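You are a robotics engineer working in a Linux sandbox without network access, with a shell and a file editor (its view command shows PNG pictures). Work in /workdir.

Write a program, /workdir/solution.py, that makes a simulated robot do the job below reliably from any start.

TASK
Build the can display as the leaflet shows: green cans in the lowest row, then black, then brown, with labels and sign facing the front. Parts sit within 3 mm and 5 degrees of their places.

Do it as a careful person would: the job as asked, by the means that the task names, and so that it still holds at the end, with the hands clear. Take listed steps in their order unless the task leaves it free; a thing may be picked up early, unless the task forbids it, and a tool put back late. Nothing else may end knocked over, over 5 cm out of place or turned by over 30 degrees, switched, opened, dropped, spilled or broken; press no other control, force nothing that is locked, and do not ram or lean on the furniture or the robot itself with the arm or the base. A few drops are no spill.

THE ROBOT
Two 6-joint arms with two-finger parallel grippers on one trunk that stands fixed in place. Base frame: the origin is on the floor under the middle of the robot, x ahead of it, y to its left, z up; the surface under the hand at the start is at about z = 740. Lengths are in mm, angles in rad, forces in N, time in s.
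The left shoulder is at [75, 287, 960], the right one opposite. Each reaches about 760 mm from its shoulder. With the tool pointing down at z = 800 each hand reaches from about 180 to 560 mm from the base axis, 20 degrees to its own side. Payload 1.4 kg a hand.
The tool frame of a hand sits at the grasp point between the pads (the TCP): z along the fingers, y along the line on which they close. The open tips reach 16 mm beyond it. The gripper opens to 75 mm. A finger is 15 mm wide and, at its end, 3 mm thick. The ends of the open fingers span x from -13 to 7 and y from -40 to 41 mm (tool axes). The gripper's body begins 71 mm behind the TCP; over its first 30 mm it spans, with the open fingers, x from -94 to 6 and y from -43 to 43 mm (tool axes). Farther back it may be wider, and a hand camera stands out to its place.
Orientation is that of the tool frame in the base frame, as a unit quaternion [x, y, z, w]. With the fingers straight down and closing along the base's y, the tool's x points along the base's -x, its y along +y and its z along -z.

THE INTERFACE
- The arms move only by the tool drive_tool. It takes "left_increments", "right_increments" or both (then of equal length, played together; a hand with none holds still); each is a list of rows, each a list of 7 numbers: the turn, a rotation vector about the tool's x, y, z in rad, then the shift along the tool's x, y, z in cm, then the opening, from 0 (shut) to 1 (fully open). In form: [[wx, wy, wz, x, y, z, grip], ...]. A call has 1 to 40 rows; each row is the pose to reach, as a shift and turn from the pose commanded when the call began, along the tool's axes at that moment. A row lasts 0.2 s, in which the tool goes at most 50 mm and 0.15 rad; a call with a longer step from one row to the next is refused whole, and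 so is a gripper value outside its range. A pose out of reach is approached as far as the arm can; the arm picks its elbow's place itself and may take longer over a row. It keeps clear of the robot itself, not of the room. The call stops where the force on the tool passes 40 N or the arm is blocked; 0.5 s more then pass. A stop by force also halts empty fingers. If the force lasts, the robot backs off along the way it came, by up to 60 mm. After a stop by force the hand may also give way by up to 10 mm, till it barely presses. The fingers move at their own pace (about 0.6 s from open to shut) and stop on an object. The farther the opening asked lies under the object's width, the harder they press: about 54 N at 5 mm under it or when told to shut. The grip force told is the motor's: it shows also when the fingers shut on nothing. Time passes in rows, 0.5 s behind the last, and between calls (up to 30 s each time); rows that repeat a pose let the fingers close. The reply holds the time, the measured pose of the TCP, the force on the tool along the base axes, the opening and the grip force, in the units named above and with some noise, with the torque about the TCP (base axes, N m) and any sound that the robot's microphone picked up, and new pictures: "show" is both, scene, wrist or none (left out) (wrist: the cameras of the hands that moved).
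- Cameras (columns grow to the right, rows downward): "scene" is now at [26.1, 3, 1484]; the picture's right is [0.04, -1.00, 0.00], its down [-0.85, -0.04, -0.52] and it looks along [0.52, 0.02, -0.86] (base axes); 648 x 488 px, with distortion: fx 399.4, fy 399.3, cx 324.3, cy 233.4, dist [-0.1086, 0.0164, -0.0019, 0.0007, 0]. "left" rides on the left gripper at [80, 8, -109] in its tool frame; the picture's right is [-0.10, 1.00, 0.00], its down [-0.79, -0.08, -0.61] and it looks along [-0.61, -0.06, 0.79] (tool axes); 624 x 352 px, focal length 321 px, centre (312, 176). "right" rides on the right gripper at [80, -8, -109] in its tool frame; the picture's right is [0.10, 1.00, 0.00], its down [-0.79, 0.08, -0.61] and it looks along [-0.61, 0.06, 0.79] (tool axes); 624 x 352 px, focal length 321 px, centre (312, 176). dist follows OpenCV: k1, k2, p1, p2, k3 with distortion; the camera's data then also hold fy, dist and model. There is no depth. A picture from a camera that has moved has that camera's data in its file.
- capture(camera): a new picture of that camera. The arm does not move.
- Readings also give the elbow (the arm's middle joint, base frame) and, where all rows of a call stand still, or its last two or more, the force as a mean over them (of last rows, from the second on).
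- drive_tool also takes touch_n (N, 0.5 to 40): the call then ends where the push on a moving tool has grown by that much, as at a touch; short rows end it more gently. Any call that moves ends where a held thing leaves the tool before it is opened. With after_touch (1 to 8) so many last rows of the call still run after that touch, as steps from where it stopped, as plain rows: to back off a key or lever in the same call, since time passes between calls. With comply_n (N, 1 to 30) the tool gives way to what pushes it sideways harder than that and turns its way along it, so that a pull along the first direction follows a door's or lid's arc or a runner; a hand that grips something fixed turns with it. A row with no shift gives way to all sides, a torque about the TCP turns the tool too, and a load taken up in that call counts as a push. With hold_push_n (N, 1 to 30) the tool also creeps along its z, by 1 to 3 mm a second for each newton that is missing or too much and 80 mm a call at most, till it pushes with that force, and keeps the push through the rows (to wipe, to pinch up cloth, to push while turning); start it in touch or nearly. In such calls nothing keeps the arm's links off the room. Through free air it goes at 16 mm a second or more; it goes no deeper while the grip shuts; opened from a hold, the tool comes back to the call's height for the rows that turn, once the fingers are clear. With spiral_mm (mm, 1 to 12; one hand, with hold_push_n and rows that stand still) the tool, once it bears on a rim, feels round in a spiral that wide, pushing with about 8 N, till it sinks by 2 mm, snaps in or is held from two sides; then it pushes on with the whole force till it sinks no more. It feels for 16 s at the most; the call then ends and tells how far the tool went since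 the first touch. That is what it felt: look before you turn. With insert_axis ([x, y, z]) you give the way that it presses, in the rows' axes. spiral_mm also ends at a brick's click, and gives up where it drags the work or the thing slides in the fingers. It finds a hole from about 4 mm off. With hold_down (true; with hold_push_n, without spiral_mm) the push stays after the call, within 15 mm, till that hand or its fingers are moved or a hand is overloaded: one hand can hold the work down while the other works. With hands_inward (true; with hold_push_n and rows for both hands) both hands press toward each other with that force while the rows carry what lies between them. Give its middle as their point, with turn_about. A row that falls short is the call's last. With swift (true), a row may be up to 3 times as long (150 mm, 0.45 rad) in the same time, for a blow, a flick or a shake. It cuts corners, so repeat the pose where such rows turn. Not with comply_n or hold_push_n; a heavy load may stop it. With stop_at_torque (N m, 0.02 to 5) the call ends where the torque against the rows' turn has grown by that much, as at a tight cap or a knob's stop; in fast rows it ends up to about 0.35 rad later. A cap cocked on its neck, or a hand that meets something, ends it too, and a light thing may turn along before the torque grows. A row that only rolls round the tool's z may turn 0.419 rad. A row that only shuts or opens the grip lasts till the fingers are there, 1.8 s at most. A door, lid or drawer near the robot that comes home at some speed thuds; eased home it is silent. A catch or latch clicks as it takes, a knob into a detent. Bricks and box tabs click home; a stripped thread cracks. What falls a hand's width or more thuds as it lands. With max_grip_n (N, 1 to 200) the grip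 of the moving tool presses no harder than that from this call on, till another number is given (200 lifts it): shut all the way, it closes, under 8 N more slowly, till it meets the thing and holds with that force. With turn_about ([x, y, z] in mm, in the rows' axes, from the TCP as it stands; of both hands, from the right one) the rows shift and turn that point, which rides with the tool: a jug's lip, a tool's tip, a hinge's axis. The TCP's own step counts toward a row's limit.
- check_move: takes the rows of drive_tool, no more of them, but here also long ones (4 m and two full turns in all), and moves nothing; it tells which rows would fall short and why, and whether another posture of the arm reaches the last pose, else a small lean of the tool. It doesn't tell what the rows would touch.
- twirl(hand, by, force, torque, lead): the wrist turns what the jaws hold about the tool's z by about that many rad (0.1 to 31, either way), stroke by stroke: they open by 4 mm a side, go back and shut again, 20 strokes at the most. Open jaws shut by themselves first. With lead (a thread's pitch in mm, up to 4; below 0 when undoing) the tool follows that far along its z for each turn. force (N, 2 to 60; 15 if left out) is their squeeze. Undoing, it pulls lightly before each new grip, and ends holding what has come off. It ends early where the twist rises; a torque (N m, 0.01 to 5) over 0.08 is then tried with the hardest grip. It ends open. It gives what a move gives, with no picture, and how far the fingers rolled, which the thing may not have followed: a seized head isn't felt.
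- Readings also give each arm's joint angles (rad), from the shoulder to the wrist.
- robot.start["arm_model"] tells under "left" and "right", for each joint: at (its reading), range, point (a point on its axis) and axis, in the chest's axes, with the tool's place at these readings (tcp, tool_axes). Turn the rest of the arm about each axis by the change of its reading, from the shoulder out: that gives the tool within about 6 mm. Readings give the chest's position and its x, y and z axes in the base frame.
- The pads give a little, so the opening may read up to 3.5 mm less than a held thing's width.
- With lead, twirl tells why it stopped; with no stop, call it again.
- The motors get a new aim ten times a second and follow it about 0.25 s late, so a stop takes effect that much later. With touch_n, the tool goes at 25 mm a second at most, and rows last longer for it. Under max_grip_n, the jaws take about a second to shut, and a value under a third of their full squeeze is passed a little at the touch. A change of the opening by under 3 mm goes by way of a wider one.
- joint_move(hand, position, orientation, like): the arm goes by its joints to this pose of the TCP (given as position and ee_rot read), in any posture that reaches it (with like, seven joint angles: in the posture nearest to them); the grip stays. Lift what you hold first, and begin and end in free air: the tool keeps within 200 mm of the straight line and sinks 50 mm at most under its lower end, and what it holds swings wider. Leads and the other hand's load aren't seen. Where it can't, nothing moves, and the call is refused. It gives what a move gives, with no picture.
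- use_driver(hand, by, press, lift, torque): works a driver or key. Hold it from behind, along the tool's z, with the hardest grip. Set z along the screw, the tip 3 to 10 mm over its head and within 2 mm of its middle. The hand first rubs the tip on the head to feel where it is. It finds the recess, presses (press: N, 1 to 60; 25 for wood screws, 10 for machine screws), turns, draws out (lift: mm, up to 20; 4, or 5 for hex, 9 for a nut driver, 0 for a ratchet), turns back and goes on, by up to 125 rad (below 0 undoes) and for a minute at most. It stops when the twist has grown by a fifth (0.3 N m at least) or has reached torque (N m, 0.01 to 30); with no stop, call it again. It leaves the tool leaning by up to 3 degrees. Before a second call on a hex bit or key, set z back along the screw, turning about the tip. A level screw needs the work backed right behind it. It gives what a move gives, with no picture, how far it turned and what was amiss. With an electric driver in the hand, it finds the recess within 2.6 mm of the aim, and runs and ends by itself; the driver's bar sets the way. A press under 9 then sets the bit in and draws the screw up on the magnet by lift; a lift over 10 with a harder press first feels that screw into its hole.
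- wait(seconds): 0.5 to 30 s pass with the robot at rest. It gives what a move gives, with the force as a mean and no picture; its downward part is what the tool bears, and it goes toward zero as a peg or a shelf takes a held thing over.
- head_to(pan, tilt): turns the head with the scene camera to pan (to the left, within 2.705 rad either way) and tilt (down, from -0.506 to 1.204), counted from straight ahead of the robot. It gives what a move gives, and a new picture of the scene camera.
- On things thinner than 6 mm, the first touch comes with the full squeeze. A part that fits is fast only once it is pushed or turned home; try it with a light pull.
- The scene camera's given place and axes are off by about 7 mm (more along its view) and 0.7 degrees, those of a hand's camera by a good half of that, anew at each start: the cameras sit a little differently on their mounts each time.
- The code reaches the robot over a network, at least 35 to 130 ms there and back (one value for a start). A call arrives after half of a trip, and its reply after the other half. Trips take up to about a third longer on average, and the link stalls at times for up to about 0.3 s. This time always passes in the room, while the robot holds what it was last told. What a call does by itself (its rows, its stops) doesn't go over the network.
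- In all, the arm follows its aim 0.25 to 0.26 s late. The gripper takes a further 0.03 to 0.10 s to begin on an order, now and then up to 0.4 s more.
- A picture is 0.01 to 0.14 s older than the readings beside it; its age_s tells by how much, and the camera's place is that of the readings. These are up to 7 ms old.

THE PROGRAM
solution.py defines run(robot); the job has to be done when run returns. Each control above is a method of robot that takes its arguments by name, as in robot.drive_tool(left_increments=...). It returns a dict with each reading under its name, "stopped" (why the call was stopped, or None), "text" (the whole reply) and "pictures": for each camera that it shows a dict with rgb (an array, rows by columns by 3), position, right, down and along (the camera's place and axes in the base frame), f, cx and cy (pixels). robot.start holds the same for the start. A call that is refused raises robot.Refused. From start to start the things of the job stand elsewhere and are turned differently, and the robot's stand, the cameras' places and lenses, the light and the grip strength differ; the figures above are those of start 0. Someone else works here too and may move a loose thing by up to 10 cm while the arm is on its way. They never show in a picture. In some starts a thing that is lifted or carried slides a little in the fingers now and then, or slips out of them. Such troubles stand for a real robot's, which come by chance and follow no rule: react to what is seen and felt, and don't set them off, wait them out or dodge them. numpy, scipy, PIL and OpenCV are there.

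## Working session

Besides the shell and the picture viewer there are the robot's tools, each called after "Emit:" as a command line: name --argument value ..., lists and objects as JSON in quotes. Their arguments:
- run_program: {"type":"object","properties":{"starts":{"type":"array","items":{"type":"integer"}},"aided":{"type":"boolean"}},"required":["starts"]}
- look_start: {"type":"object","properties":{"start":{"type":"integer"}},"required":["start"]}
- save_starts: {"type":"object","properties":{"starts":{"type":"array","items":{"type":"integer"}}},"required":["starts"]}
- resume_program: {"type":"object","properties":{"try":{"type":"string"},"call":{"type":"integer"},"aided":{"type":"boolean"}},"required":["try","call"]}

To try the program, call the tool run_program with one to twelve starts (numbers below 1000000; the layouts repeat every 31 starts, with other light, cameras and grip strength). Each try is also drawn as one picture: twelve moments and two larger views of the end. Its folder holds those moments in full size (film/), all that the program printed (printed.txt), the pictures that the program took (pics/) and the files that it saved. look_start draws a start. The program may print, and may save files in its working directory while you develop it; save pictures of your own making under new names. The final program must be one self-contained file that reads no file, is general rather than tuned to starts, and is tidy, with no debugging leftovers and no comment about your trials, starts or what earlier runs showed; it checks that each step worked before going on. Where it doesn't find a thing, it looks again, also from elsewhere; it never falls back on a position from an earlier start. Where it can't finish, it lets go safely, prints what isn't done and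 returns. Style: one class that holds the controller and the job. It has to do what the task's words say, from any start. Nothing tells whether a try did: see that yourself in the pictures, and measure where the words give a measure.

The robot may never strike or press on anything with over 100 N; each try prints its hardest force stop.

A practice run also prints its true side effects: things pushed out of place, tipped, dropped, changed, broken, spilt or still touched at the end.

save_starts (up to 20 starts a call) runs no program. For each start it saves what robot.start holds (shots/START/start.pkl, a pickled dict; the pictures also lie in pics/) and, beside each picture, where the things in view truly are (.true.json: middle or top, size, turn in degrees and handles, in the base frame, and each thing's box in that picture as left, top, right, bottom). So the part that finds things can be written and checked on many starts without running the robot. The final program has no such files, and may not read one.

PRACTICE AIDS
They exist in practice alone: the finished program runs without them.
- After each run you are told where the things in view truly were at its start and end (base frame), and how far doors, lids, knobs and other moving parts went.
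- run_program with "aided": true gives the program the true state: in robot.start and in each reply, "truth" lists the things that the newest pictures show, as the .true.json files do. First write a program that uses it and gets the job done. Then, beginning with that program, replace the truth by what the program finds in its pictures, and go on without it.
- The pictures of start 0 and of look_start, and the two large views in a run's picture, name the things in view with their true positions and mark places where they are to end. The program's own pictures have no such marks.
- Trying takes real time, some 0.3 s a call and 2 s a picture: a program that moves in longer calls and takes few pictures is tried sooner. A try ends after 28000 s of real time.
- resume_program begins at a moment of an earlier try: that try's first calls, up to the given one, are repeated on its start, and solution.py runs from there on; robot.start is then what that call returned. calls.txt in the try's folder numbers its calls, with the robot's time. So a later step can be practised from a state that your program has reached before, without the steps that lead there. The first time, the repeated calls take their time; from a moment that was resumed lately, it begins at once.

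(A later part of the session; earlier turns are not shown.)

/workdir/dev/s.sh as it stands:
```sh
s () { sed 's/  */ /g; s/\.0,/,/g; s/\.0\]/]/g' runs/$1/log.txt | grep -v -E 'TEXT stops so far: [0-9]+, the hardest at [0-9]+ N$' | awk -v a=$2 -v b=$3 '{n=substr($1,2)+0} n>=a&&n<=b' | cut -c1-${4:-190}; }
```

```bash
cd /workdir; cat src/e_est.py
```

```text
# ------------------------------------------------------------------ the robot at work

STOCK = {'base': 1, 'long row': 2, 'short row': 1, 'side': 2, 'sign': 1, 'can': 8}
REST_FLOOR = TABLE + 8
FREE, TOPPLED = 1e4, 45 * RAD
SURE_OF_FRONT, SURE_OF_TOP, GOOD_PLAN, ATTEMPTS, TRIES = 0.12, 0.5, 12.0, 14, 7
BASE_SPOT, FACING = (366.0, 0.0), -np.pi / 2
BASE_DRAG, BASE_GYRATION = 6.5, 105.0
UNSEEN_ROOM = [((150, -900, 0), (1000, 900, TABLE + 185)), ((620, -900, 0), (1000, 900, 1200)),
               ((-300, 465, 0), (1000, 900, 2000))]
# Per arm: the place of its root; zero, flex, sag and play of its joints; its camera's mount; the remainder.
ARM_DOUBT = np.array([spread(18, 1.0), [0.03, 0.03, 0.04, 0.08, 0.06, 0.06], [0.15] * 3 + [0.4] * 3,
                      [0.002] * 3 + [0.02] * 3, [0.003] * 6, spread((3, 3, 4.5), 0.3), spread(0.7, 0.17)])
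JOINT_DRIFT = np.array([0.02, 0.02, 0.03, 0.1, 0.07, 0.07])
JOLT = np.array([[0.2], [0.15], [0.3], [0.1], [0.5], [0], [3]])
ROOT, ERRORS, MOUNT, SLACK = 0, slice(1, 5), 5, 6


class DisplayBuilder:
    """Keeps a picture of the world, moves the arms in it and builds the display."""

    def __init__(self, robot):
        self.robot = robot
        self.random = np.random.default_rng(0)
        self.state, self.covariance = np.zeros(0), np.zeros((0, 0))
        self.head = Record(name='scene', slot=self.allot(spread((6, 6, 9), 0.6)))
        self.left, self.right = self.hands = [self.make_hand(name) for name in ('left', 'right')]
        self.parts, self.base, self.backdrop = [], None, None
        self.setbacks, self.shyness = 0, 0.0
        self.room = Record(parent=None, pose=shift(), slot=self.allot(np.zeros(6)), front=175.0, left=450.0,
                           rest=[], solids=solids_of(UNSEEN_ROOM, shift()))
        self.places = make_places()
        self.take_readings(robot.start)

    def make_hand(self, name):
        start = self.robot.start
        arm = arm_geometry(start, name)
        joints = np.array(start[name + '_joint angles'])[JOINTS]
        tool = shift(*arm.root) @ link_frames(arm, joints)[6]
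        view = make_view(start['pictures'][name])
        mask_own_hand(view, inverse(tool) @ view.told, FULL_OPENING)
        return Record(name=name, arm=arm, slot=self.allot(ARM_DOUBT.ravel()), joints=joints, aim=joints, command=tool,
                      mount=inverse(tool) @ view.told, field=Record(mask=view.mask, focal=view.focal, centre=view.centre),
                      grip=FULL_OPENING, lag=np.zeros(6),
                      way=np.full(6, STILL), lags=FRICTION_LAG.copy(), side=1 if name == 'left' else -1, held=None)

    # ---- what is believed about arms, cameras and parts

    def allot(self, doubt):
        first = len(self.state)
        self.state = np.concatenate([self.state, np.zeros(len(doubt))])
        self.covariance = np.pad(self.covariance, (0, len(doubt)))
        self.covariance[first:, first:] = np.diag(np.square(doubt))
        return np.arange(first, len(self.state))

    def errors(self, hand):
        return self.state[hand.slot].reshape(-1, 6)

    def true_joints(self, hand):
        terms = error_terms(hand.arm, hand.joints, hand.joints - hand.aim)
        return hand.joints + (terms * self.errors(hand)[ERRORS]).sum(axis=0)

    def root(self, hand):
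        return shift(*hand.arm.root) @ nudge(self.errors(hand)[ROOT])

    def links(self, hand, joints):
        frames = self.root(hand) @ link_frames(hand.arm, joints)
        frames[..., 6, :, :] = frames[..., 6, :, :] @ nudge(self.errors(hand)[SLACK])
        return frames

    def frame(self, thing):
        """The true pose of a hand, a view or a part, and its nudge per change of the state."""
        rates = np.zeros((6, len(self.state)))
        if thing is None:
            return shift(), rates
        if hasattr(thing, 'arm'):
            frames = self.links(thing, self.true_joints(thing))
            tool = frames[6]
            axes, pivots = joint_axes(thing.arm, frames)
            twists = np.c_[np.cross(axes, tool[:3, 3] - pivots) @ tool[:3, :3], axes @ tool[:3, :3]].T
            terms = error_terms(thing.arm, thing.joints, thing.joints - thing.aim)
            rates[:, thing.slot] = np.hstack([adjoint(inverse(tool) @ self.root(thing)),
                                              *(twists * term for term in terms), np.zeros((6, 6)), np.eye(6)])
            return tool, rates
        local = thing.pose @ nudge(self.state[thing.slot])
        outer, rates = self.frame(thing.parent)
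        rates = adjoint(inverse(local)) @ rates
        rates[:, thing.slot] += np.eye(6)
        return outer @ local, rates

    def where(self, thing):
        return self.frame(thing)[0]

    def relation(self, viewer, thing):
        """The pose of a thing as seen from another, and its nudge per change of the state."""
        (a, a_rates), (b, b_rates) = self.frame(viewer), self.frame(thing)
        seen = inverse(a) @ b
        return seen, b_rates - adjoint(inverse(seen)) @ a_rates

    def doubt(self, viewer, thing):
        rates = self.relation(viewer, thing)[1]
        return rates @ self.covariance @ rates.T

    def fuse(self, viewer, thing, seen, information):
        """Takes in a measured pose of a thing: one iterated Kalman update."""
        total = np.zeros(len(self.state))
        for _ in range(3):
            expected, rates = self.relation(viewer, thing)
            cross = self.covariance @ rates.T
            gain = cross @ np.linalg.solve(np.eye(6) + information @ rates @ cross, information)
            step = gain @ (offset(expected, seen) + rates @ total) - total
            self.state, total = self.state + step, total + step
        self.covariance = self.covariance - gain @ cross.T
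        self.covariance = (self.covariance + self.covariance.T) / 2
        for part in self.parts:
            part.pose = part.pose @ nudge(self.state[part.slot])
            self.state[part.slot] = 0

    def pin(self, viewer, thing, seen, doubt):
        self.fuse(viewer, thing, seen, np.diag(1 / np.square(doubt)))

    def loosen(self, part, doubt):
        self.covariance[part.slot, part.slot] += np.square(doubt)

    def restate(self, slot, rates):
        """Lets these numbers of the state stand for this mix of the old ones."""
        self.covariance[slot] = rates @ self.covariance
        self.covariance[:, slot] = self.covariance @ rates.T

    def attach(self, part, parent):
        """Makes a part ride with a hand or another part, or with nothing."""
        part.pose, rates = self.relation(parent, part)
        part.parent = parent
        self.restate(part.slot, rates)

    def put(self, part, parent, t, doubt):
        """Forgets where a part was and takes it to be at t."""
        part.parent, part.pose = parent, t
        self.restate(part.slot, np.zeros((6, len(self.state))))
        self.loosen(part, doubt)

    def turn_belief(self, part, turn):
        """Turns what is believed of a part into a pose in which it has the same outline."""
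        part.pose = part.pose @ turn
        self.restate(part.slot, adjoint(inverse(turn)) @ np.eye(len(self.state))[part.slot])

    def take_readings(self, reply):
        for hand in self.hands:
            joints = np.array(reply[hand.name + '_joint angles'])[JOINTS]
            if reply.get('stopped'):
                hand.command = shift(*hand.arm.root) @ link_frames(hand.arm, joints)[6]
                hand.aim = joints
            kept, slack = np.exp(-norm(joints - hand.joints) / 0.6), hand.slot[-6:]
            self.state[slack] *= kept
            self.restate(slack, kept * np.eye(len(self.state))[slack])
            self.covariance[slack, slack] += (1 - kept ** 2) * ARM_DOUBT[SLACK] ** 2
            swing = np.minimum(np.abs(joints - hand.aim - hand.lag), 0.05)
            self.covariance[hand.slot[6:12], hand.slot[6:12]] += (JOINT_DRIFT * swing) ** 2
            hand.joints, hand.lag, hand.opening = joints, joints - hand.aim, reply[hand.name + '_grip_width']

    def of_kind(self, *kinds):
        return [part for part in self.parts if part.shape.kind in kinds]

    def known(self, *kinds):
        return [part for part in self.of_kind(*kinds) if not part.lost]

    def solids(self, parts):
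        return [solid for part in parts for solid in solids_of(part.shape.boxes, self.where(part), part.shape.round)]

    def in_room(self, solids):
        t = self.where(self.room)
        return [(t @ middle, half, is_round) for middle, half, is_round in solids]

    def balls(self, hand):
        return arm_balls(self.links(hand, self.true_joints(hand)), hand.opening)

    # ---- seeing

    def picture(self, camera):
        """A new view from the head or a hand."""
        view = make_view(self.robot.capture(camera=camera.name)['pictures'][camera.name])
        if camera is self.head:
            view.parent, view.pose, view.slot = None, view.told, camera.slot
            return view
        view.parent, view.pose, view.slot = camera, camera.mount, camera.slot.reshape(-1, 6)[MOUNT]
        if camera.opening > FULL_OPENING - 3 and np.trace(self.doubt(camera, view)[:3, :3]) > 0.5:
            self.match_fingers(view, camera)
        mask_own_hand(view, self.relation(camera, view)[0], camera.opening)
        view.maps.clear()
        return view

    def match_fingers(self, view, hand):
        """Finds how the camera really sits on the hand, from the fingers in its picture."""
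        expected = self.relation(view, hand)[0]
        edges = finger_edges(hand.opening)
        edges = edges[project(view, apply(expected, edges[:, 0]))[:, 1] < 255]
        fit = match(view, edges, expected, self.doubt(view, hand), self.random)
        if fit.share > 0.5 and fit.lead > 0.05:
            self.take_fit(view, hand, fit)

    def take_fit(self, view, thing, fit):
        """Takes in a fit. A hand sees the panel that it holds on edge, which tells nothing of its slip."""
        floor = np.diag(spread(0.1 + norm(fit.pose[:3, 3]) / 1500, 0.1) ** 2)
        if view.parent is not None and thing is view.parent.held and thing.shape.pale:
            floor += np.diag(spread((20, 0, 20), (0, 20, 0)) ** 2)
        self.fuse(view, thing, fit.seen, fit.information @ inverse(np.eye(6) + floor @ fit.information))

    def unhidden(self, view, camera, points, part=None):
        """Which points of the room this view shows. The part that they lie on hides none of them."""
        shown = in_picture(view, apply(inverse(camera), points))
        if shown.any():
            eye, rest = camera[:3, 3], points[shown]
            if not hasattr(view, 'solids'):
                view.solids = [(other, self.solids([other])) for other in self.parts if not other.lost]
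                view.balls = [self.balls(hand) for hand in self.hands if hand is not view.parent]
            solids = self.in_room(self.room.rest) + [solid for other, own in view.solids if other is not part for solid in own]
            hidden = behind_solids(eye, rest, solids, -0.3)
            for centres, radii in view.balls:
                hidden |= behind_balls(eye, rest, centres, radii + 5)
            shown[shown] = ~hidden
        return shown

    def visible_edges(self, view, camera, shape, t, part=None):
        eye = apply(inverse(t), camera[:3, 3])
        edges = facing_edges(shape, eye)
        edges = edges[self.unhidden(view, camera, apply(t, edges[:, 0]), part)]
        if shape.round:
            return edges
        return edges[~behind_solids(eye, edges[:, 0], solids_of(shape.boxes[:3] if shape.pegs else shape.boxes, shift()), -0.6)]

    def fit_part(self, view, part, leeway=0.0):
        """The fit of a part in a view, or None if too little of it is in sight."""
        camera, t = self.where(view), self.where(part)
        edges = self.visible_edges(view, camera, part.shape, t, part)
        if len(edges) < 25:
            return None
        doubt = self.doubt(view, part) + np.diag(spread(0.3, 0.1) ** 2 + leeway ** 2)
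        fit = match(view, edges, inverse(camera) @ t, doubt, self.random)
        moved = norm(project(view, apply(fit.pose, edges[:, 0])) - project(view, apply(inverse(camera) @ t, edges[:, 0])))
        if moved.mean() > 6:
            edges = self.visible_edges(view, t @ inverse(fit.pose), part.shape, t, part)
            if len(edges) < 25:
                return None
            again = refine(view, edges, inverse(camera) @ t, doubt, fit.pose)
            vars(fit).update(vars(again))
        fit.count = len(edges)
        fit.good = fit.share > 0.5 and fit.lead > 0.06 and fit.surprise < 30
        return fit

    def look(self, camera):
        """Takes a picture and brings every part in it up to date. Gives the view."""
        view = self.picture(camera)
        view.seen = []
        self.match_all(view)
        self.match_each(view)
        if len(view.odd) > len(view.seen) + (self.setbacks < 2):
            self.loosen(camera, spread(2, 0.2) if camera is self.head else (ARM_DOUBT * JOLT).ravel())
            self.match_all(view)
            self.match_each(view)
        if any(self.parts[number].place for number in view.seen):
            view.odd = [(part, share) for part, share in view.odd if part is not self.base]
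        for part, share in view.odd:
            if part.parent is None:
                standing = part.pose[Z, 3] < REST_FLOOR + 4 and tilt_of(part.pose) < 6 * RAD
                leeway = self.standing_doubt(part.shape, 6, 2.5) if standing else spread(4, 3)
                fit = self.fit_part(view, part, leeway)
                if fit and fit.good and fit.count > len(part.shape.edges) / 8 and fit.share > np.clip(share + 0.15, 0.62, 0.75):
                    self.loosen(part, leeway)
                    self.take_fit(view, part, fit)
                    view.seen.append(part.number)
        view.missed = [part.number for part, share in view.odd if share < 0.35 and part.number not in view.seen]
        for number in view.missed:
            self.parts[number].misses += 1
        for number in view.seen:
            self.parts[number].misses = 0
            self.read_print(view, self.parts[number])
        return view

    def match_all(self, view):
        """Where the camera's pose is in doubt, finds it from all standing parts at once."""
        parts = [part for part in self.parts if not part.lost and (part.parent is None or part.place)]
        if not parts or np.trace(self.doubt(view, parts[0])[:3, :3]) < 25:
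            return
        camera, anchor = self.where(view), self.where(parts[0])
        edges = []
        for part in parts:
            t = self.where(part)
            own, t = self.visible_edges(view, camera, part.shape, t, part), inverse(anchor) @ t
            edges.append(own @ t[:3, :3].T + np.outer(np.eye(5)[0], t[:3, 3]))
        edges = np.vstack(edges)
        if len(edges) > 60:
            fit = match(view, edges, inverse(camera) @ anchor, self.doubt(view, parts[0]), self.random)
            if fit.share > 0.2 and fit.lead > 0.03:
                middle = shift(*edges[:, 0].mean(axis=0))
                rough = adjoint(middle) * spread(3, 0.8)
                self.fuse(view, parts[0], fit.seen, fit.information @ inverse(np.eye(6) + rough @ rough.T @ fit.information))

    def match_each(self, view):
        """Fits the parts one by one, the best shown first. Those in sight that do not fit are odd."""
        eye = self.where(view)
        waiting = [(len(self.visible_edges(view, eye, part.shape, self.where(part), part)), part.number)
                   for part in self.parts if not part.lost and part.number not in view.seen]
        waiting = [self.parts[i] for count, i in sorted(waiting, reverse=True) if count >= 25]
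        for _ in range(2):
            before, view.odd = len(view.seen), []
            for part in waiting:
                fit = self.fit_part(view, part)
                if fit and fit.good:
                    self.take_fit(view, part, fit)
                    view.seen.append(part.number)
                elif fit:
                    view.odd.append((part, fit.share))
            waiting = [part for part in waiting if part.number not in view.seen]
            if len(view.seen) == before:
                break

    def read_print(self, view, part):
        """Learns from what is printed on a part which way it faces."""
        camera, t = self.where(view), self.where(part)
        scale = view.focal[0] / norm(t[:3, 3] - camera[:3, 3])

        def sample(points, normals, least=0.2):
            points, normals = apply(t, points), normals @ t[:3, :3].T
            facing = (unit(camera[:3, 3] - points) * normals).sum(axis=-1)
            shown = self.unhidden(view, camera, points.reshape(-1, 3), part).reshape(facing.shape)
            colours = np.maximum(colours_at(view, project(view, apply(inverse(camera), points))), 0) + 8
            return colours, shown * np.maximum(facing - least, 0)

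        if part.shape.round:
            colours, weights = sample(26.2 * LABEL_NORMALS + LABEL_HEIGHTS[:, None, None] * EZ, LABEL_NORMALS)
            if weights.sum() > 100:
                self.read_label(part, colours, weights, np.sqrt(weights.sum()) * scale / 20)
        elif part.shape.marks is not None and part.front < 2 * SURE_OF_FRONT:
            for sign in (1, -1):
                colours, weights = sample(part.shape.marks * (sign, sign, 1), -sign * EY,
                                          max(0.2, 1.3 / scale / part.shape.print_size))
                greenness = np.log(colours[:, 1] / colours[:, 0]) - part.shape.plain
                part.front += sign * scale * np.mean(weights * np.clip(greenness / 0.1, -1, 1.5))
            if part.front < 0:
                self.turn_belief(part, spin(Z, np.pi))
                part.front *= -1

    def read_label(self, part, colours, weights, worth):
        """Learns a can's colour, where its label's front is and, after a fall, which end is its top."""
        scores, upended = (max((label_match(colours[::way, ::way], weights[::way, ::way], colour) for colour in ROW_COLOURS), key=np.max)
                           for way in (1, -1))
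        part.top += worth * (scores.max() - upended.max())
        if part.top < 0 and part.parent is None and tilt_of(part.pose) > TOPPLED:
            part.top, part.label, part.front = -part.top, 0 * part.label, 0.0
            return self.turn_belief(part, about(part.shape.middle, spin(X, np.pi)))
        turn, lead = lead_of(scores)
        worth *= np.clip(lead / 0.2, 0.2, 1)
        part.tones.append((*label_tones(colours, weights, turn), worth))
        part.label = 0.6 * part.label + worth * scores
        turn, part.front = lead_of(part.label)
        part.label = np.roll(part.label, -turn)
        self.turn_belief(part, spin(Z, turn * RAD))

    def colour_of(self, can):
        """The three greenest cans are the green ones, and the two brownest of the rest the brown."""
        def tone(part, which):
            tones = np.array(part.tones + [(-0.1, -0.5, 0.01)])
            return np.average(tones[:, which], weights=tones[:, 2])

        cans = sorted(self.of_kind('can'), key=lambda part: -tone(part, 0))
        cans[3:] = sorted(cans[3:], key=lambda part: -tone(part, 1))
        return ('green', 'green', 'green', 'brown', 'brown', 'black', 'black', 'black')[
            [part.number for part in cans].index(can.number)]

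    def search(self, view, shape, floor, low, high, most, part=None):
        """Fits of a shape, upright on this floor, in places that no other part takes. The best come first."""
        camera = self.where(view)
        taken = self.solids([other for other in self.parts if other is not part and not other.lost])
        doubt = np.diag(spread((3, 3, 5), (0.5, 0.5, 2)) ** 2)
        fits = []
        for t, merit in candidates(view, camera, shape, floor, low, high, 6 + 2 * most):
            edges = self.visible_edges(view, camera, shape, t, part)
            if len(edges) >= (30 if shape.round else 60) and np.mean(distances(apply(t, shape.hull), taken) < 1) < 0.1:
                fits.append(match(view, edges, inverse(camera) @ t, doubt, self.random))
                fits[-1].place, fits[-1].merit = t, merit
        return sorted((fit for fit in fits if fit.share > 0.4), key=lambda fit: -fit.merit - 0.3 * fit.share)

    def relief(self, part):
        """For each cell of FLOOR_PLAN, about the height at which a part would come to lie."""
        heights = FLOOR_PLAN[..., Z]
        rest = [(shift(z=-6) @ t, *more) for t, *more in self.in_room(self.room.rest)]
        for t, half, is_round in rest + self.solids([other for other in self.known(*STOCK) if other is not part]):
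            under = distances(FLOOR_PLAN + (t[Z, 3] - TABLE) * EZ, [(t, half, is_round)]) < 0
            heights = np.maximum(heights, under * (t[Z, 3] + np.abs(t[Z, :3]) @ half))
        return heights

    def fallen_poses(self, views, part, near, reach):
        """The poses in which a part may have come to lie near another pose, the best shown first."""
        shape, heights, middle = part.shape, self.relief(part), apply(near, part.shape.middle)
        cameras = [self.where(view) for view in views]

        def maps_for(mm):
            for view, camera in zip(views, cameras):
                blur = mm * view.focal[0] / norm(middle - camera[:3, 3])
                old = edge_maps(self.backdrop, view.mask, blur).clip(0) if view.parent is None else 0
                yield edge_maps(view.image, view.mask, blur) - 0.6 * old

        def settle(t, far, step):
            moves = np.array([*product(*[np.arange(-far, far + 1, step)] * 2, [0])]) + self.random.uniform(-0.5, 0.5, 3) * step
            hull = apply(t, shape.hull[::3])
            moves[:, Z] = (heights[cells_of(hull + moves[:, None])] - hull[:, Z]).max(axis=1)
            merits = sum(merits_of(view, own, shape, inverse(camera) @ t, moves @ camera[:3, :3])
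                         for view, own, camera in zip(views, maps, cameras))
            merits -= 3e-4 * norm((apply(t, shape.middle) + moves - middle)[:, :2])
            return Record(merit=merits.max(), pose=shift(*moves[merits.argmax()]) @ t)

        def ranked(trials):
            return sorted(trials, key=lambda trial: -trial.merit)

        grid = 5 if shape.round else 8
        maps = list(maps_for(0.6 * grid))
        poses = flat(*middle[:2], yaw_of(near)) @ tumbles(shape, self.random) @ shift(*-shape.middle)
        trials = ranked(settle(t, reach, grid) for t in [near, *poses])[:24]
        maps = list(maps_for(2.5))
        for degrees in (4.5, 2.3):
            turns = [about(shape.middle, nudge(self.random.normal(0, spread(0, degrees * (i > 0))))) for i in range(13)]
            trials = ranked(ranked(settle(trial.pose @ turn, 8, 2.7) for turn in turns)[0] for trial in trials)
        return [trial.pose for trial in trials]

    def find_fallen(self, overhead, close, part, near, reach):
        """Looks in two views at once for a part that has fallen near a pose. Gives the best share of hits, and where."""
        best = (0.0, near)
        for t in self.fallen_poses([overhead, close], part, near, reach)[:8]:
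            self.suppose(part, t)
            fits = [self.fit_part(view, part) for view in (close, overhead)]
            if fits[0] and fits[0].count > 45:
                best = max(best, ((2 * fits[0].share + (fits[1].share if fits[1] else 0.45)) / 3, t), key=lambda entry: entry[0])
        return best

    def suppose(self, part, t):
        """Takes a fallen part to lie about at t."""
        doubt = adjoint(shift(*part.shape.middle)) * spread(4, 3)
        self.put(part, None, t, np.zeros(6))
        self.covariance[np.ix_(part.slot, part.slot)] = doubt @ doubt.T

    def discover(self, view):
        """Adds the parts that this view shows and that were not known yet, or were lost."""
        for kind, count in STOCK.items():
            shape, wanted = SHAPES[kind], count - len(self.known(kind))
            floor = REST_FLOOR if shape.pale else TABLE
            for fit in self.search(view, shape, floor, (180, -620), (800, 620), wanted) if wanted else []:
                overlap = np.mean(distances(apply(fit.place, shape.hull), self.solids(self.known(*STOCK))) < 2)
                if len(self.known(kind)) < count and overlap < 0.1:
                    if len(self.of_kind(kind)) < count:
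                        self.parts.append(Record(number=len(self.parts), shape=shape, slot=self.allot(np.zeros(6)),
                                                 lost=True, fallen=False, top=FREE, place=None))
                    part = next(part for part in self.of_kind(kind) if part.lost)
                    vars(part).update(lost=False, misses=0, front=0.0, tones=[], label=np.zeros(360))
                    self.put(part, None, fit.place, self.standing_doubt(shape, 30, 5))
                    self.take_fit(view, part, fit)
        vars(view).pop('solids', None)

    @staticmethod
    def standing_doubt(shape, mm, degrees):
        lean = {'side': (1.5, 0.1), 'sign': (3.0, 0.1)}.get(shape.kind, (0.03, 0.03))
        return spread((mm, mm, 0.2), (*lean, degrees))
```

```bash
cd /workdir; cat src/f_move.py; cat dev/harness.py
```

```text
    # ---- moving an arm

    def joints_for(self, hand, tools):
        """The true joint angles for these poses of the tool, and how far (rad) they keep from the limits."""
        errors = self.errors(hand)
        joints, elbow = solve_arm(hand.arm, inverse(self.root(hand)) @ tools @ inverse(nudge(errors[SLACK])))
        return joints, np.minimum(self.leeway(hand, joints), elbow - EASY_BEND)

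    def leeway(self, hand, joints):
        read = joints - (error_terms(hand.arm, joints, 0.0) * self.errors(hand)[ERRORS]).sum(axis=-2)
        return np.minimum(read - hand.arm.limits[:, 0], hand.arm.limits[:, 1] - read).min(axis=-1) - 0.05

    def load_lag(self, hand, joints, wrench=None):
        """How far the joints give way under what the hand holds and under a force and moment on it."""
        frames, load = link_frames(hand.arm, joints), np.zeros_like(joints)
        if wrench is not None:
            load += torques(hand.arm, frames, 6, NONE, wrench[..., None, :3])
            load += (joint_axes(hand.arm, frames)[0] * wrench[..., None, 3:]).sum(axis=-1)
        if hand.held is not None:
            shape = hand.held.shape
            load += torques(hand.arm, frames, 6, apply(hand.held.pose, shape.middle), -9.81 * shape.kg * EZ)
        return load / STIFFNESS

    def aims_for(self, hand, path, wrench=None):
        """The commands under which the joints truly take this path, against friction and load.

        A joint is led by its friction while it moves. Till then it is left in the middle of its dead band.
        """
        give = self.load_lag(hand, path, wrench)
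        last, hand.way, ways = self.true_joints(hand), np.full(6, STILL), []
        for joints in path - give + self.load_lag(hand, path):
            moves = np.abs(joints - last) > 0.002
            hand.way, last = np.where(moves, joints > last, hand.way), np.where(moves, joints, last)
            ways.append(hand.way)
        lag, read = np.vstack([hand.lags, hand.lags.mean(axis=0)])[np.array(ways), range(6)] + give, path
        for _ in range(2):
            read = path - (error_terms(hand.arm, read, lag) * self.errors(hand)[ERRORS]).sum(axis=-2)
        return read - lag

    def drive(self, hand, aims, grips=None):
        """Plays joint commands as rows of drive_tool."""
        def tool_at(joints):
            return shift(*hand.arm.root) @ link_frames(hand.arm, joints)[6]

        rows, last, grip = [], hand.aim, hand.grip
        for aim, next_grip in zip(aims, grips or [hand.grip] * len(aims)):
            aim = np.clip(aim, hand.arm.limits[:, 0] + 0.005, hand.arm.limits[:, 1] - 0.005)
            step = offset(tool_at(last), tool_at(aim))
            count = int(max(norm(step[:3]) / 47, norm(step[3:]) / 0.142)) + 1
            rows += [(last + (aim - last) * (i + 1) / count, grip if i + 1 < count else next_grip) for i in range(count)]
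            last, grip = aim, next_grip
        for first in range(0, len(rows), 40):
            chunk, increments = rows[first:first + 40], []
            for aim, grip in chunk:
                step = offset(hand.command, tool_at(aim))
                increments.append([float(value) for value in (*step[3:], *step[:3] / 10, grip / FULL_OPENING)])
            reply = self.robot.drive_tool(**{hand.name + '_increments': increments})
            hand.aim, hand.grip = chunk[-1]
            hand.command = tool_at(hand.aim)
            self.take_readings(reply)
            if reply.get('stopped'):
                raise RuntimeError(f"the {hand.name} arm stopped: {reply['stopped']}")
            if 'out of reach' in reply['text']:
                self.shyness += 6
                self.regain_command(hand, reply)
                raise RuntimeError(f'the {hand.name} arm fell short')

    def regain_command(self, hand, reply):
        """After a row that fell short the commanded pose is unknown, so a known one is set by joint_move."""
        hand.aim, hand.command = hand.joints, shift(*hand.arm.root) @ link_frames(hand.arm, hand.joints)[6]
        for away in (0, 10, 25):
            tool = shift(away, 0, away) @ hand.command
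            try:
                moved = self.robot.joint_move(hand=hand.name, position=tool[:3, 3].tolist(),
                                              orientation=Rotation.from_matrix(tool[:3, :3]).as_quat().tolist(),
                                              like=list(reply[hand.name + '_joint angles']))
            except self.robot.Refused:
                continue
            hand.aim, hand.command = solve_arm(hand.arm, shift(*-hand.arm.root) @ tool)[0], tool
            return self.take_readings(moved)

    def follow(self, hand, path, free=True):
        """Takes the joints along a path, the slow wrist ahead, and lets them come to rest.

        In free air, their lag then tells their friction.
        """
        aims = self.aims_for(hand, np.array(path))
        aims[:-1, 3:] += WRIST_LEAD * np.diff(path, axis=0)[:, 3:]
        moved = np.flatnonzero(hand.way != STILL)
        ways, rest = (hand.way[moved], moved), aims[-1].copy()
        rest[moved] += (hand.lags - hand.lags.mean(axis=0))[ways]
        self.drive(hand, [*aims, *[aims[-1]] * 3, rest])
        if free:
            lag = (hand.joints - aims[-1] - self.load_lag(hand, hand.joints))[moved]
            surprise = np.clip(lag, FRICTION_LAG[ways] - 0.035, FRICTION_LAG[ways] + 0.035) - hand.lags[ways]
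            hand.lags[:, moved] += 0.2 * surprise
            hand.lags[ways] += 0.45 * surprise

    def glide(self, hand, tools, step=8.0, free=True):
        """Takes the tool straight from pose to pose, so many mm in a row."""
        way = [self.where(hand)]
        for tool in tools:
            way += between(way[-1], tool, step, step / 130)
        joints, leeway = self.joints_for(hand, np.array(way[1:]))
        if leeway.min() < -0.25:
            raise RuntimeError(f'the {hand.name} arm cannot reach that far')
        self.follow(hand, joints, free)

    def line_up(self, hand, tool, toe, weights, height=0.0):
        """Brings the tool this high over a pose, so that the shoulder joint alone would lower it through that pose.

        The joints stick and slip, so each correction moves as few of them as will do. Gives the
        joints at the pose, and how far the shoulder joint turns for a mm of descent.
        """
        for attempt in range(9):
            now = self.true_joints(hand)
            tools = self.links(hand, now + np.vstack([np.zeros(6), np.eye(6) / 1000]))[:, 6] @ toe
            miss, *moved = (weights * offset(tool @ toe, t) for t in tools)
            rates, sink = 1000 * (np.array(moved) - miss).T, np.eye(6)[SHOULDER] / 1000 / (tools[0] - tools[1 + SHOULDER])[Z, 3]
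            options = []
            for used in product(*[(1,) if joint == SHOULDER else (0, 1) for joint in range(6)]):
                step = -np.linalg.lstsq(rates * used, miss, rcond=None)[0] * used
                scatter = np.delete(rates, Z, axis=0) * used * SCATTER
                options.append((((miss + rates @ step) ** 2).sum() + (scatter ** 2).sum() + 0.1 * sum(used), step))
            step = min(options, key=lambda option: option[0])[1]
            left = step[SHOULDER] / sink[SHOULDER]
            if abs(left - height) > 4 and attempt < 6:
                path = np.linspace(now, self.joints_for(hand, tool)[0] - height * sink, int(abs(left - height) / 6) + 3)[1:]
            elif np.count_nonzero(step) > 1 and attempt < 8:
                step = np.sign(step) * np.maximum(np.abs(step), 0.0021)
                path = [now + step * (np.arange(6) != SHOULDER)]
            else:
                return now + left * sink, sink
            self.follow(hand, path)

    def press(self, hand, stops, pushes, toe):
        """Moves slowly from posture to posture, while the point toe of the tool comes to push with these forces."""
        stops, pushes = np.vstack([self.true_joints(hand), stops]), np.vstack([NONE, pushes])
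        marks = self.marks(hand, stops)
        rows = np.maximum(norm(np.diff(marks, axis=0)).max(axis=1) / 3.5, norm(np.diff(pushes, axis=0)) / 0.35).astype(int) + 1
        path, forces = (np.vstack([[*np.linspace(a, b, count + 1)[1:], b, b] for a, b, count in zip(ends, ends[1:], rows)])
                        for ends in (stops, -pushes))
        moments = np.cross(self.links(hand, path)[:, 6, :3, :3] @ toe, forces)
        self.drive(hand, self.aims_for(hand, path, np.c_[forces, moments]))

    def set_grip(self, hand, opening):
        """Moves the fingers, after taking the strain out of the joints."""
        if abs(opening - hand.grip) > 0.5:
            self.drive(hand, [hand.joints] * 3, [hand.grip, opening, opening])

    # ---- finding a way

    def obstacles(self, *without):
        """All solids but the table, the parts in a hand and those named."""
        skip = {part.number for part in (*without, *(hand.held for hand in self.hands)) if part is not None}
        trunk = solids_of(TRUNK + np.outer((-1, 1), (self.shyness,) * 3), shift())
        return self.in_room(self.room.solids + self.room.rest) + trunk + self.solids(
            [part for part in self.parts if part.number not in skip and not part.lost])

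    def clearance(self, hand, joints, solids, apart=45.0):
        """How far the arm and what it holds keep from the table, the solids and the other arm."""
        frames = self.links(hand, joints)
        centres, radii = arm_balls(frames, hand.opening)
        if hand.held is not None:
            hull = apply(hand.held.pose, hand.held.shape.hull)
            centres = np.concatenate([centres, apply(frames[:, 6], hull)], axis=1)
            radii = np.concatenate([radii, np.zeros(len(hull))])
        gaps = np.minimum(distances(centres, solids), centres[..., Z] - TABLE)
        other = self.other(hand)
        middles, sizes = self.balls(other)
        middles, sizes = middles[FINGERS - 1::2], sizes[FINGERS - 1::2] + apart + self.shyness
        gaps = np.minimum(gaps, (norm(centres[:, :, None] - middles) - sizes).min(axis=2))
        return (gaps - radii).min(axis=1)

    def other(self, hand):
        return self.left if hand is self.right else self.right

    def route(self, hand, goal, solids):
        """A chain of postures to the goal: short, well clear of everything, and low under a load."""
        wanted = 24 + min(self.unsureness(hand), 20)
        ends = np.array([self.true_joints(hand), goal])
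        tools = self.links(hand, np.linspace(*ends, 4))[:, 6]
        lifts = [shift(-back, 0, up) @ tools for up in (15, 40, 80, 130, 200) for back in (0, up / 2, up)]
        lifted, leeway = self.joints_for(hand, np.vstack(lifts))
        shares = self.random.uniform(-0.1, 1.1, (40, 1))
        strays = ends[0] + shares * (ends[1] - ends[0]) + self.random.normal((0, -0.15, 0, 0, 0, 0), 0.25, (40, 6))
        nodes = np.vstack([lifted[leeway > 0], strays[self.leeway(hand, strays) > 0]])
        nodes = np.vstack([ends, nodes[self.clearance(hand, nodes, solids) > 8]])
        marks, end_gaps = self.marks(hand, nodes), self.clearance(hand, ends, solids)
        lengths = norm(marks[:, None] - marks).max(axis=2) + 100 * np.abs(nodes[:, None] - nodes).max(axis=2)
        high = 1 + np.maximum(marks[:, 0, Z] - TABLE - 100, 0) / (1000 if hand.held is None else 400)
        plain = lengths * (high[:, None] + high) / 2 + 40
        costs, tried = 1.5 * plain, np.zeros(plain.shape, bool)

        def cheapest(table):
            before, chain = dijkstra(table, indices=0, return_predecessors=True)[1], [1]
            while chain[0] > 0:
                chain.insert(0, before[chain[0]])
            return chain if chain[0] == 0 else []

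        for _ in range(600):
            chain = cheapest(costs)
            untried = [(a, b) for a, b in zip(chain, chain[1:]) if not tried[a, b]]
            for a, b in untried:
                joints = np.linspace(nodes[a], nodes[b], int(lengths[a, b] / 16) + 3)
                gaps = self.clearance(hand, joints, solids)
                away = norm(self.marks(hand, joints)[:, None] - marks[:2]).max(axis=2)
                short = np.minimum((end_gaps + away / 4).min(axis=1), wanted) - gaps
                passable = (gaps > np.minimum((end_gaps - 2 + away / 30).min(axis=1), 6)).all()
                costs[a, b] = costs[b, a] = passable * plain[a, b] * (1 + np.mean(np.maximum(short, 0) ** 2) / 10)
                tried[a, b] = tried[b, a] = True
                if not passable:
                    break
            if not untried:
                break
        chain = cheapest(costs * tried)
        if not chain:
            raise RuntimeError(f'no clear way for the {hand.name} arm')
        return nodes[chain]

    def unsureness(self, hand):
        return np.sqrt(np.trace(self.doubt(self.room, hand)[:3, :3]))

    def marks(self, hand, joints):
        """Three points that ride with the tool, to measure how far apart postures are."""
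        return apply(self.links(hand, joints)[:, 6], [(0, 0, 0), (90, 0, -110), (0, 90, 0)])

    def travel(self, hand, tool):
        """Takes the tool to a pose by a clear way, gently at each corner and where the way is tight."""
        solids, path = self.obstacles(), []
        chain = self.route(hand, self.joints_for(hand, tool)[0], solids)
        for a, b in zip(chain, chain[1:]):
            joints = np.linspace(a, b, 25)
            tools = self.links(hand, joints)[:, 6]
            steps = np.array([offset(*pair) for pair in zip(tools, tools[1:])])
            steps = np.maximum(norm(steps[:, :3]), 300 * norm(steps[:, 3:])) + 1e-6
            ramp = np.minimum(np.cumsum(steps), np.cumsum(steps[::-1])[::-1])
            pace = np.clip(self.clearance(hand, joints[1:], solids), 12, 36 if hand.held is None else 30)
            rows = np.append(0, np.cumsum(steps / np.minimum(pace, 6 + 3 * np.sqrt(ramp))))
            shares = np.interp(np.linspace(0, rows[-1], int(rows[-1]) + 2)[1:], rows, np.linspace(0, 1, 25))
            path += [a + (b - a) * share for share in shares]
        self.follow(hand, path)

    def park(self, hand):
        """Brings a hand out of the head's sight and the other arm's way."""
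        tool = shift(240, 360 * hand.side, 1080) @ spin(Z, 0.3 * hand.side) @ spin(Y, -0.6) @ DOWN
        if norm(self.where(hand)[:3, 3] - tool[:3, 3]) > 60:
            self.travel(hand, tool)

    def viewpoints(self, hand, middle, apart=45.0):
        """Free poses of a hand from which its camera looks at a point, and its joints there."""
        heading = np.arctan2(*(middle - hand.arm.root)[1::-1])
        sight = hand.mount[:3, :3] @ unit((0, -0.2, 1))
        tools = np.array([shift(*middle) @ spin(Z, heading + turn * RAD) @ spin(Y, -tilt * RAD) @ DOWN
                          @ shift(*-hand.mount[:3, 3] - far * sight)
                          for turn in range(-100, 101, 20) for tilt in range(-30, 50, 15) for far in (260, 330, 400)])
        joints, leeway = self.joints_for(hand, tools)
        usable = (leeway > 0.05) & (self.clearance(hand, joints, self.obstacles(), apart) > 30 + min(self.unsureness(hand), 25))
        return tools[usable], joints[usable]

    def peek(self, hand, points, normal=None, count=1):
        """Looks at some points through a hand's camera, from where it sees the most of them."""
        (tools, joints), solids = self.viewpoints(hand, points.mean(axis=0)), self.obstacles()
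        merits, (centres, radii) = np.zeros(len(tools)), self.balls(self.other(hand))
        for i, camera in enumerate(tools @ hand.mount):
            eye = camera[:3, 3]
            shown = in_picture(hand.field, apply(inverse(camera), points))
            shown &= ~behind_solids(eye, points, solids, -1) & ~behind_balls(eye, points, centres, radii)
            facing = 1.0 if normal is None else np.maximum(unit(eye - points) @ normal - 0.2, 0)
            merits[i] = np.mean(shown * facing / np.sqrt(norm(eye - points)))
        merits *= self.random.uniform(0.85, 1, len(tools)) / (1 + 0.15 * joints[:, 5] ** 2)
        view = None
        for _ in range(count if merits.any() else 0):
            away = norm(self.marks(hand, joints) - self.marks(hand, hand.joints[None])).max(axis=1)
            best = tools[np.argmax(merits / (1 + away / 1500))]
            self.travel(hand, best)
            view = self.look(hand)
            merits *= np.minimum(norm(tools[:, :3, :3] - best[:3, :3]).max(axis=1), 0.5)
        return view

    def take_post(self, hand, part):
        """Puts a hand where its camera will tell best how a part lies to the base."""
        t, field = self.where(part), Record(parent=hand, **vars(hand.field))
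        others = [other for other in self.known(*STOCK) if other is not part and (other is self.base or other.place)]
        known = inverse(4 * self.doubt(self.base, part) + np.diag(spread(1, 0.5) ** 2))

        def information(camera, thing):
            where = self.where(thing)
            edges = self.visible_edges(field, camera, thing.shape, where, thing)
            _, normals, rates = edge_pixels(field, edges, inverse(camera) @ where)
            rates = np.einsum('ni,nij->nj', normals, rates) @ adjoint(inverse(where) @ t)
            return rates.T @ rates / max(2, len(edges) / 30) * (len(edges) > 30)

        def error(tool):
            own, rest = (inverse(sum(information(tool @ hand.mount, thing) for thing in things) + np.diag(doubt ** -2))
                         for things, doubt in (([part], spread(50, 30)), (others, spread(3, 0.7))))
            return np.diag(inverse(inverse(own + rest) + known)) @ (1, 1, 1, 3000, 8000, 8000)

        tools, joints = self.viewpoints(hand, apply(t, part.shape.middle * (1, 1, 0.5)), 85.0)
        some = self.random.permutation(len(tools))[:50]
        if len(some):
            self.travel(hand, tools[min(some, key=lambda i: error(tools[i]) * (1 + 0.1 * joints[i, 5] ** 2))])


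# ======== dev harness
import zlib, pickle, time, traceback, os
np.set_printoptions(precision=1,suppress=True,linewidth=200)
NAMES={'display base':'base','stepped side':'side','three-well shelf':'long row','two-well shelf':'short row','header sign':'sign'}
T0=time.time(); WALL={}
class Proxy:
    def __init__(s,r,n=0): s.r=r; s.start=r.start; s.Refused=r.Refused; s.n=n; s.t=0; s.truth={}; s.last=None; s.say=lambda *a:0
    def __getattr__(s,k):
        f=getattr(s.r,k)
        def g(**a):
            if time.time()-T0>60*globals().get('LIMIT',75): raise OSError('dev limit')
            t0=time.time(); r=f(**a); WALL[k]=WALL.get(k,0)+time.time()-t0; s.n+=1; s.t=r.get('t',s.t); s.last=r
            if r.get('truth'): s.truth=r['truth']
            odd=[l for l in r['text'].split('\n') if not l.startswith(('t:','left_','right_','chest','head pan','truth','left joints allow','right joints allow')) and l.strip()]
            if odd and k!='capture' and hasattr(s,'say'): s.say('TEXT',' | '.join(odd)[:400])
            return r
        return g
def tparts(T):
    return [(NAMES.get(t['name'],'can'),t) for t in T if t['name'] in NAMES or 'slim' in t['name']]
def nm(p): return '%s%d'%(p.shape.kind[:4],p.number)
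class Dev(DisplayBuilder):
    lv=0; fits=[]
    def say(s,*a): print('[%d %.0fs]'%(s.robot.n,s.robot.t),*a,file=s.logf,flush=True)
    def snap(s):
        d={k:v for k,v in vars(s).items() if k not in('robot','logf','fits','wk','tr')}; pickle.dump(d,open('snap_%d.pkl'%s.robot.n,'wb'))
    def fit_part(s,v,p,*a):
        f=super().fit_part(v,p,*a)
        if f: s.fits.append((p,f))
        return f
    def look(s,c):
        s.fits=[]; d=pickle.dumps({k:v for k,v in vars(s).items() if k not in('robot','logf','fits','wk','tr')}); v=super().look(c)
        p=dict(s.robot.last['pictures'][c.name]); p['rgb']=cv2.imencode('.png',p['rgb'])[1]; pickle.dump((zlib.compress(d,1),c.name,p,s.robot.truth),open('look_%d.pkl'%s.robot.n,'wb'))
        L={p.number:(p,f) for p,f in s.fits}
        held=[h.held for h in s.hands if h.held is not None]
        if globals().get('LOOKS') or v.missed or any(p.number not in v.seen and c is not s.head for p in held): s.say('  look',c.name,len(v.seen),'seen;',*['%s%s%.2f/%.2f/%.0f'%(nm(p),':' if f.good else '*',f.share,f.lead,f.surprise) for p,f in L.values() if not f.good or p in held])
        vars(v).pop('solids',None); im=np.clip(v.image*np.where(v.mask,1,.6)[...,None],0,255).astype(np.uint8)[:,:,::-1]; k=1.5
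        im=cv2.resize(im,None,fx=k,fy=k,interpolation=cv2.INTER_CUBIC); C=s.where(v)
        for p in s.parts:
            if p.lost: continue
            t=s.where(p); e=s.visible_edges(v,C,p.shape,t,p); col=(0,255,0) if p.number in v.seen else (0,0,255) if p.number in v.missed else (255,0,255)
            for u in project(v,apply(inverse(C)@t,e[:,0])): cv2.circle(im,tuple(np.round(((u+.5)*k-.5)*16).astype(int)),11,col,-1,cv2.LINE_AA,4)
        im=im[::-1,::-1].copy() if v.parent is not None else im; cv2.putText(im,str(s.robot.n),(5,25),0,.8,(0,255,255),2)
        cv2.imwrite('v%04d.jpg'%s.robot.n,im,[1,88]); return v
    def truth_of(s,p):
        c=[t for k,t in tparts(s.robot.truth) if k==p.shape.kind]
        if not c: return None
        w=apply(s.where(p),p.shape.boxes.reshape(-1,3)); w=(w.min(0)+w.max(0))/2; t=min(c,key=lambda t:norm(w-t['centre']))
        return t if norm(w-t['centre'])<60 else None
    def tell(s,p):
        t=s.truth_of(p); w=s.where(p)
        return '%s est %s yaw %.1f tilt %.1f'%(nm(p),w[:3,3],yaw_of(w)/RAD,tilt_of(w)/RAD)+('' if t is None else ' TRUE %s %s %s z%s'%(t['centre'],t['yaw'],t['tilt'],t['foot_top_z']))
    def persist(s,step,*a):
        s.snap(); (step==s.fill or step==s.set_base) and s.say('STEP',a[0].name if a else step.__name__); super().persist(step,*a)
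    def free_hands(s):
        s.snap(); super().free_hands()
    def reach_for(s,h,p,g):
        G=GRASPS[p.shape.kind]; s.say(' reach',h.name,s.tell(p),'grasp',g,G.tools[g][:3,3],'tilt %.0f'%(180-tilt_of(G.tools[g])/RAD))
        super().reach_for(h,p,g); v=offset(G.tools[g],s.relation(p,h)[0]); s.say('  shut %.1f off'%h.opening,v[:3],v[3:]/RAD)
    def line_up(s,h,tool,toe,w,height=0.):
        n=s.robot.n; r=super().line_up(h,tool,toe,w,height); v=offset(tool@toe,s.links(h,r[0])[6]@toe)
        if height: s.say('   lined',s.robot.n-n,v[:3],v[3:]/RAD,s.tell(h.held or s.base).partition('TRUE')[2])
        return r
    def work_in(s,h,pl,stray):
        s.tr=[]; s.wk=(h,pl); s.pressed=False
        try: r=super().work_in(h,pl,stray)
        finally: s.wk=None
        s.say('  work',r,*s.tr,s.tell(h.held).partition('TRUE')[2]); return r
    wk=None
    def toe(s):
        h,pl=s.wk; w=WAYS_IN[pl.kind]; t=inverse(pl.pose)@s.relation(pl.parent,h.held)[0]
        return '(%.1f %.1f %.1f|%.0f %.0f %.0f)'%(*(apply(t,w.toe)-w.toe),*offset(shift(),t)[3:]/RAD)
    def press(s,*a):
        super().press(*a); s.pressed=True
    def watch(s,h,*c):
        super().watch(h,*c)
        if s.wk and s.pressed: s.tr.append(s.toe())
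    def take_post(s,h,p):
        t=time.process_time(); super().take_post(h,p); s.say('  post',(s.where(h)@h.mount)[:3,3]-s.where(p)[:3,3],'cpu %.1f'%(time.process_time()-t))
    def miss(s,p,pl):
        m=super().miss(p,pl)
        s.say('  miss %s %.1f %.1f %.1f'%(nm(p),*m),*s.off(p,pl)); return m
    def off(s,p,pl,at=np.eye(4)):
        v=offset(at,inverse(pl.pose)@s.relation(pl.parent,p)[0]); return v[:3],v[3:]/RAD,s.tell(p).partition('TRUE')[2]
    def let_go(s,h):
        p=h.held; super().let_go(h); s.say(' let go',s.tell(p))
    def inspect(s):
        s.snap(); s.say('INSPECT'); r=super().inspect(); s.say('INSPECTED',r); return r
    def lay_flat(s,p,w):
        super().lay_flat(p,w)
        if s.dr and globals().get('VERB'): s.say('     ',s.tell(p))
    def shunt(s,p,spot): s.say(' shunt',nm(p),spot[:2,3],'%.0f tilt %.0f'%(yaw_of(spot)/RAD,tilt_of(spot)/RAD)); super().shunt(p,spot)
    def insert(s,h,pl):
        s.pl=pl; s.snap(); s.say(' insert',pl.name); D=globals().get('DROPS',{})
        for k in [k for k in D if pl.name.startswith(k)]: s.park(s.other(h)); arm_drop(s,D.pop(k))
        super().insert(h,pl)
    def locate(s,p):
        s.say(' locate',nm(p),s.where(p)[:3,3]); super().locate(p); s.say(' located',s.tell(p),'top %.2f'%p.top)
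    def find_fallen(s,o,c,p,near,reach):
        r=super().find_fallen(o,c,p,near,reach); s.say('  hint',apply(near,p.shape.middle),'-> %.2f'%r[0],apply(r[1],p.shape.middle),'tilt %.0f'%(tilt_of(r[1])/RAD)); return r
    def stand_up(s,p): s.say(' stand up',s.tell(p),'top %.2f'%p.top); super().stand_up(p)
    def drag(s,h,g,way):
        s.snap(); s.say(' drag',len(way),way[-1][:2,3],'%.0f'%(yaw_of(way[-1])/RAD)); s.dr=(s.relation(s.base,h)[0],way); super().drag(h,g,way); s.dr=None; s.say(' dragged',s.tell(s.base))
    dr=None
    def drive(s,h,aims,grips=None):
        super().drive(h,aims,grips)
        if globals().get('VERB'): s.say('    J',np.round(h.joints,3).tolist(),'aim',np.round(h.aim,3).tolist(),h.command[:3,3],s.robot.last[h.name+'_contact_force'],s.robot.last[h.name+'_moment'])
        if s.dr and grips is None and globals().get('VERB'):
            t=s.where(h)@inverse(s.dr[0]); fr=link_frames(h.arm,h.joints); ax,pv=joint_axes(h.arm,fr); J=np.c_[np.cross(ax,fr[6,:3,3]-pv),ax]
            w=np.linalg.solve(J,(h.joints-h.aim-h.lags[h.way,range(6)])*STIFFNESS)
            s.say('   at',t[:3,3],'yaw %.1f tilt %.1f open %.1f'%(yaw_of(t)/RAD,tilt_of(t)/RAD,h.opening),'F',w[:3],'M',w[3:].round(-1))
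    def explore(s):
        super().explore(); s.say('surveyed',len(s.parts),'room %.0f %.0f'%(s.room.front,s.room.left),*['%s:%.2f'%(nm(p),p.front) for p in s.parts if p.front],*[s.colour_of(p) for p in s.of_kind('can')])
_print=print
def start_dev(robot,snap=None):
    global print
    if snap:
        b=Dev.__new__(Dev); vars(b).update(pickle.load(open('/workdir/runs/%s/snap_%d.pkl'%snap,'rb'))); b.robot=Proxy(robot,snap[1])
        vars(b).setdefault('backdrop',None); vars(b).setdefault('setbacks',0); vars(b).setdefault('shyness',0.)
        for p in b.parts: p.shape=SHAPES[p.shape.kind]; vars(p).setdefault('fallen',False); vars(p).setdefault('top',FREE)
        for old,new in zip(b.places,make_places()): old.pose=new.pose
    else: b=Dev(Proxy(robot))
    b.logf=open('log.txt','w'); b.robot.say=b.say
    def print(*a,**k):
        if not k: b.say('PRINT',*a); _print('[%d]'%b.robot.n,*a)
        else: _print(*a,**k)
    return b
def run(robot):
    b=start_dev(robot,globals().get('SNAP'))
    try: main(b)
    except Exception: b.say(traceback.format_exc()); _print(traceback.format_exc()[-150:])
    b.snap(); _print('wall %.0f cpu %.0f'%(time.time()-T0,time.process_time()),{k:round(v) for k,v in WALL.items()},'calls',b.robot.n,'t',b.robot.t,'placed',sum(p.part is not None for p in b.places))
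def arm_drop(b,row):
    """the next long move with a held part lets go at this row"""
    r=b.robot; f=Proxy.__getattr__(r,'drive_tool')
    def g(**a):
        (k,rows),=a.items(); h=b.left if k[0]=='l' else b.right
        if h.held is None or len(rows)<12: return f(**a)
        del r.drive_tool; n=min(row,len(rows)-1); rows=[x[:6]+[min(1,(h.width+9)/75) if i>=n-2 else x[6]] for i,x in enumerate(rows[:n+1])]
        rows+=[rows[-1]]*3
        if h.held.shape.pale: up=h.command[2,:3]*2; rows+=[rows[-1][:3]+(np.array(rows[-1][3:6])+up*j).tolist()+rows[-1][6:] for j in (1,2,2)]
        t=h.command@nudge(np.r_[np.array(rows[-1][3:6])*10,rows[-1][:3]])
        b.take_readings(f(**{k:rows+[rows[-1][:6]+[0]]*2})); h.command=t; h.aim=solve_arm(h.arm,shift(*-h.arm.root)@t)[0]
        b.say('DROPPED',nm(h.held),b.where(h.held)[:3,3]); raise RuntimeError('dropped')
    r.drive_tool=g
```

```bash
cd /workdir; . dev/s.sh; s 041_start95 0 60 230; ls runs/041_start95 | head -50
```

```text
[17 42s] look right 8 seen; can14*0.51/0.04/6
[19 47s] look right 10 seen; can14*0.24/0.01/0
[28 70s] surveyed 15 room 198 462 base0:0.28 sign6:0.38 can7:0.35 can8:0.45 can9:0.42 can10:0.32 can11:0.52 can12:0.42 can13:0.52 black green brown black black green brown green
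[28 70s] STEP set_base
[28 70s] locate can14 [ 344.5 -285.6 740. ]
[44 107s] hint [ 337.7 -327.7 824.5] -> 0.47 [ 363.1 -353.6 823.9] tilt 3
[46 114s] hint [ 362.1 -275.7 782.6] -> 0.51 [ 366.9 -254.3 781.3] tilt 95
[48 120s] hint [ 322.2 -249.1 801.6] -> 0.48 [ 363. -254. 788.1] tilt 89
[50 125s] hint [ 353. -265.9 768. ] -> 0.45 [ 363.4 -353.1 822.6] tilt 4
[50 125s] PRINT Setback: a can is not to be found
[50 125s] locate can14 [ 344.5 -287. 740. ]
[58 149s] hint [ 360.6 -352.5 825.6] -> 0.49 [ 361.1 -354. 824.5] tilt 7
[60 154s] hint [ 357.3 -266.3 781.4] -> 0.45 [ 333.6 -255.2 781.1] tilt 91
calls.txt
film
film.png
log.txt
look_100.pkl
look_102.pkl
look_104.pkl
look_106.pkl
look_108.pkl
look_11.pkl
look_110.pkl
look_112.pkl
look_114.pkl
look_116.pkl
look_118.pkl
look_120.pkl
look_122.pkl
look_124.pkl
look_126.pkl
look_128.pkl
look_13.pkl
look_130.pkl
look_132.pkl
look_134.pkl
look_136.pkl
look_138.pkl
look_140.pkl
look_142.pkl
look_144.pkl
look_146.pkl
look_148.pkl
look_15.pkl
look_150.pkl
look_152.pkl
look_154.pkl
look_156.pkl
look_158.pkl
look_160.pkl
look_162.pkl
look_164.pkl
look_166.pkl
look_168.pkl
look_17.pkl
look_170.pkl
look_172.pkl
look_174.pkl
look_176.pkl
look_178.pkl
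look_180.pkl
look_182.pkl
```

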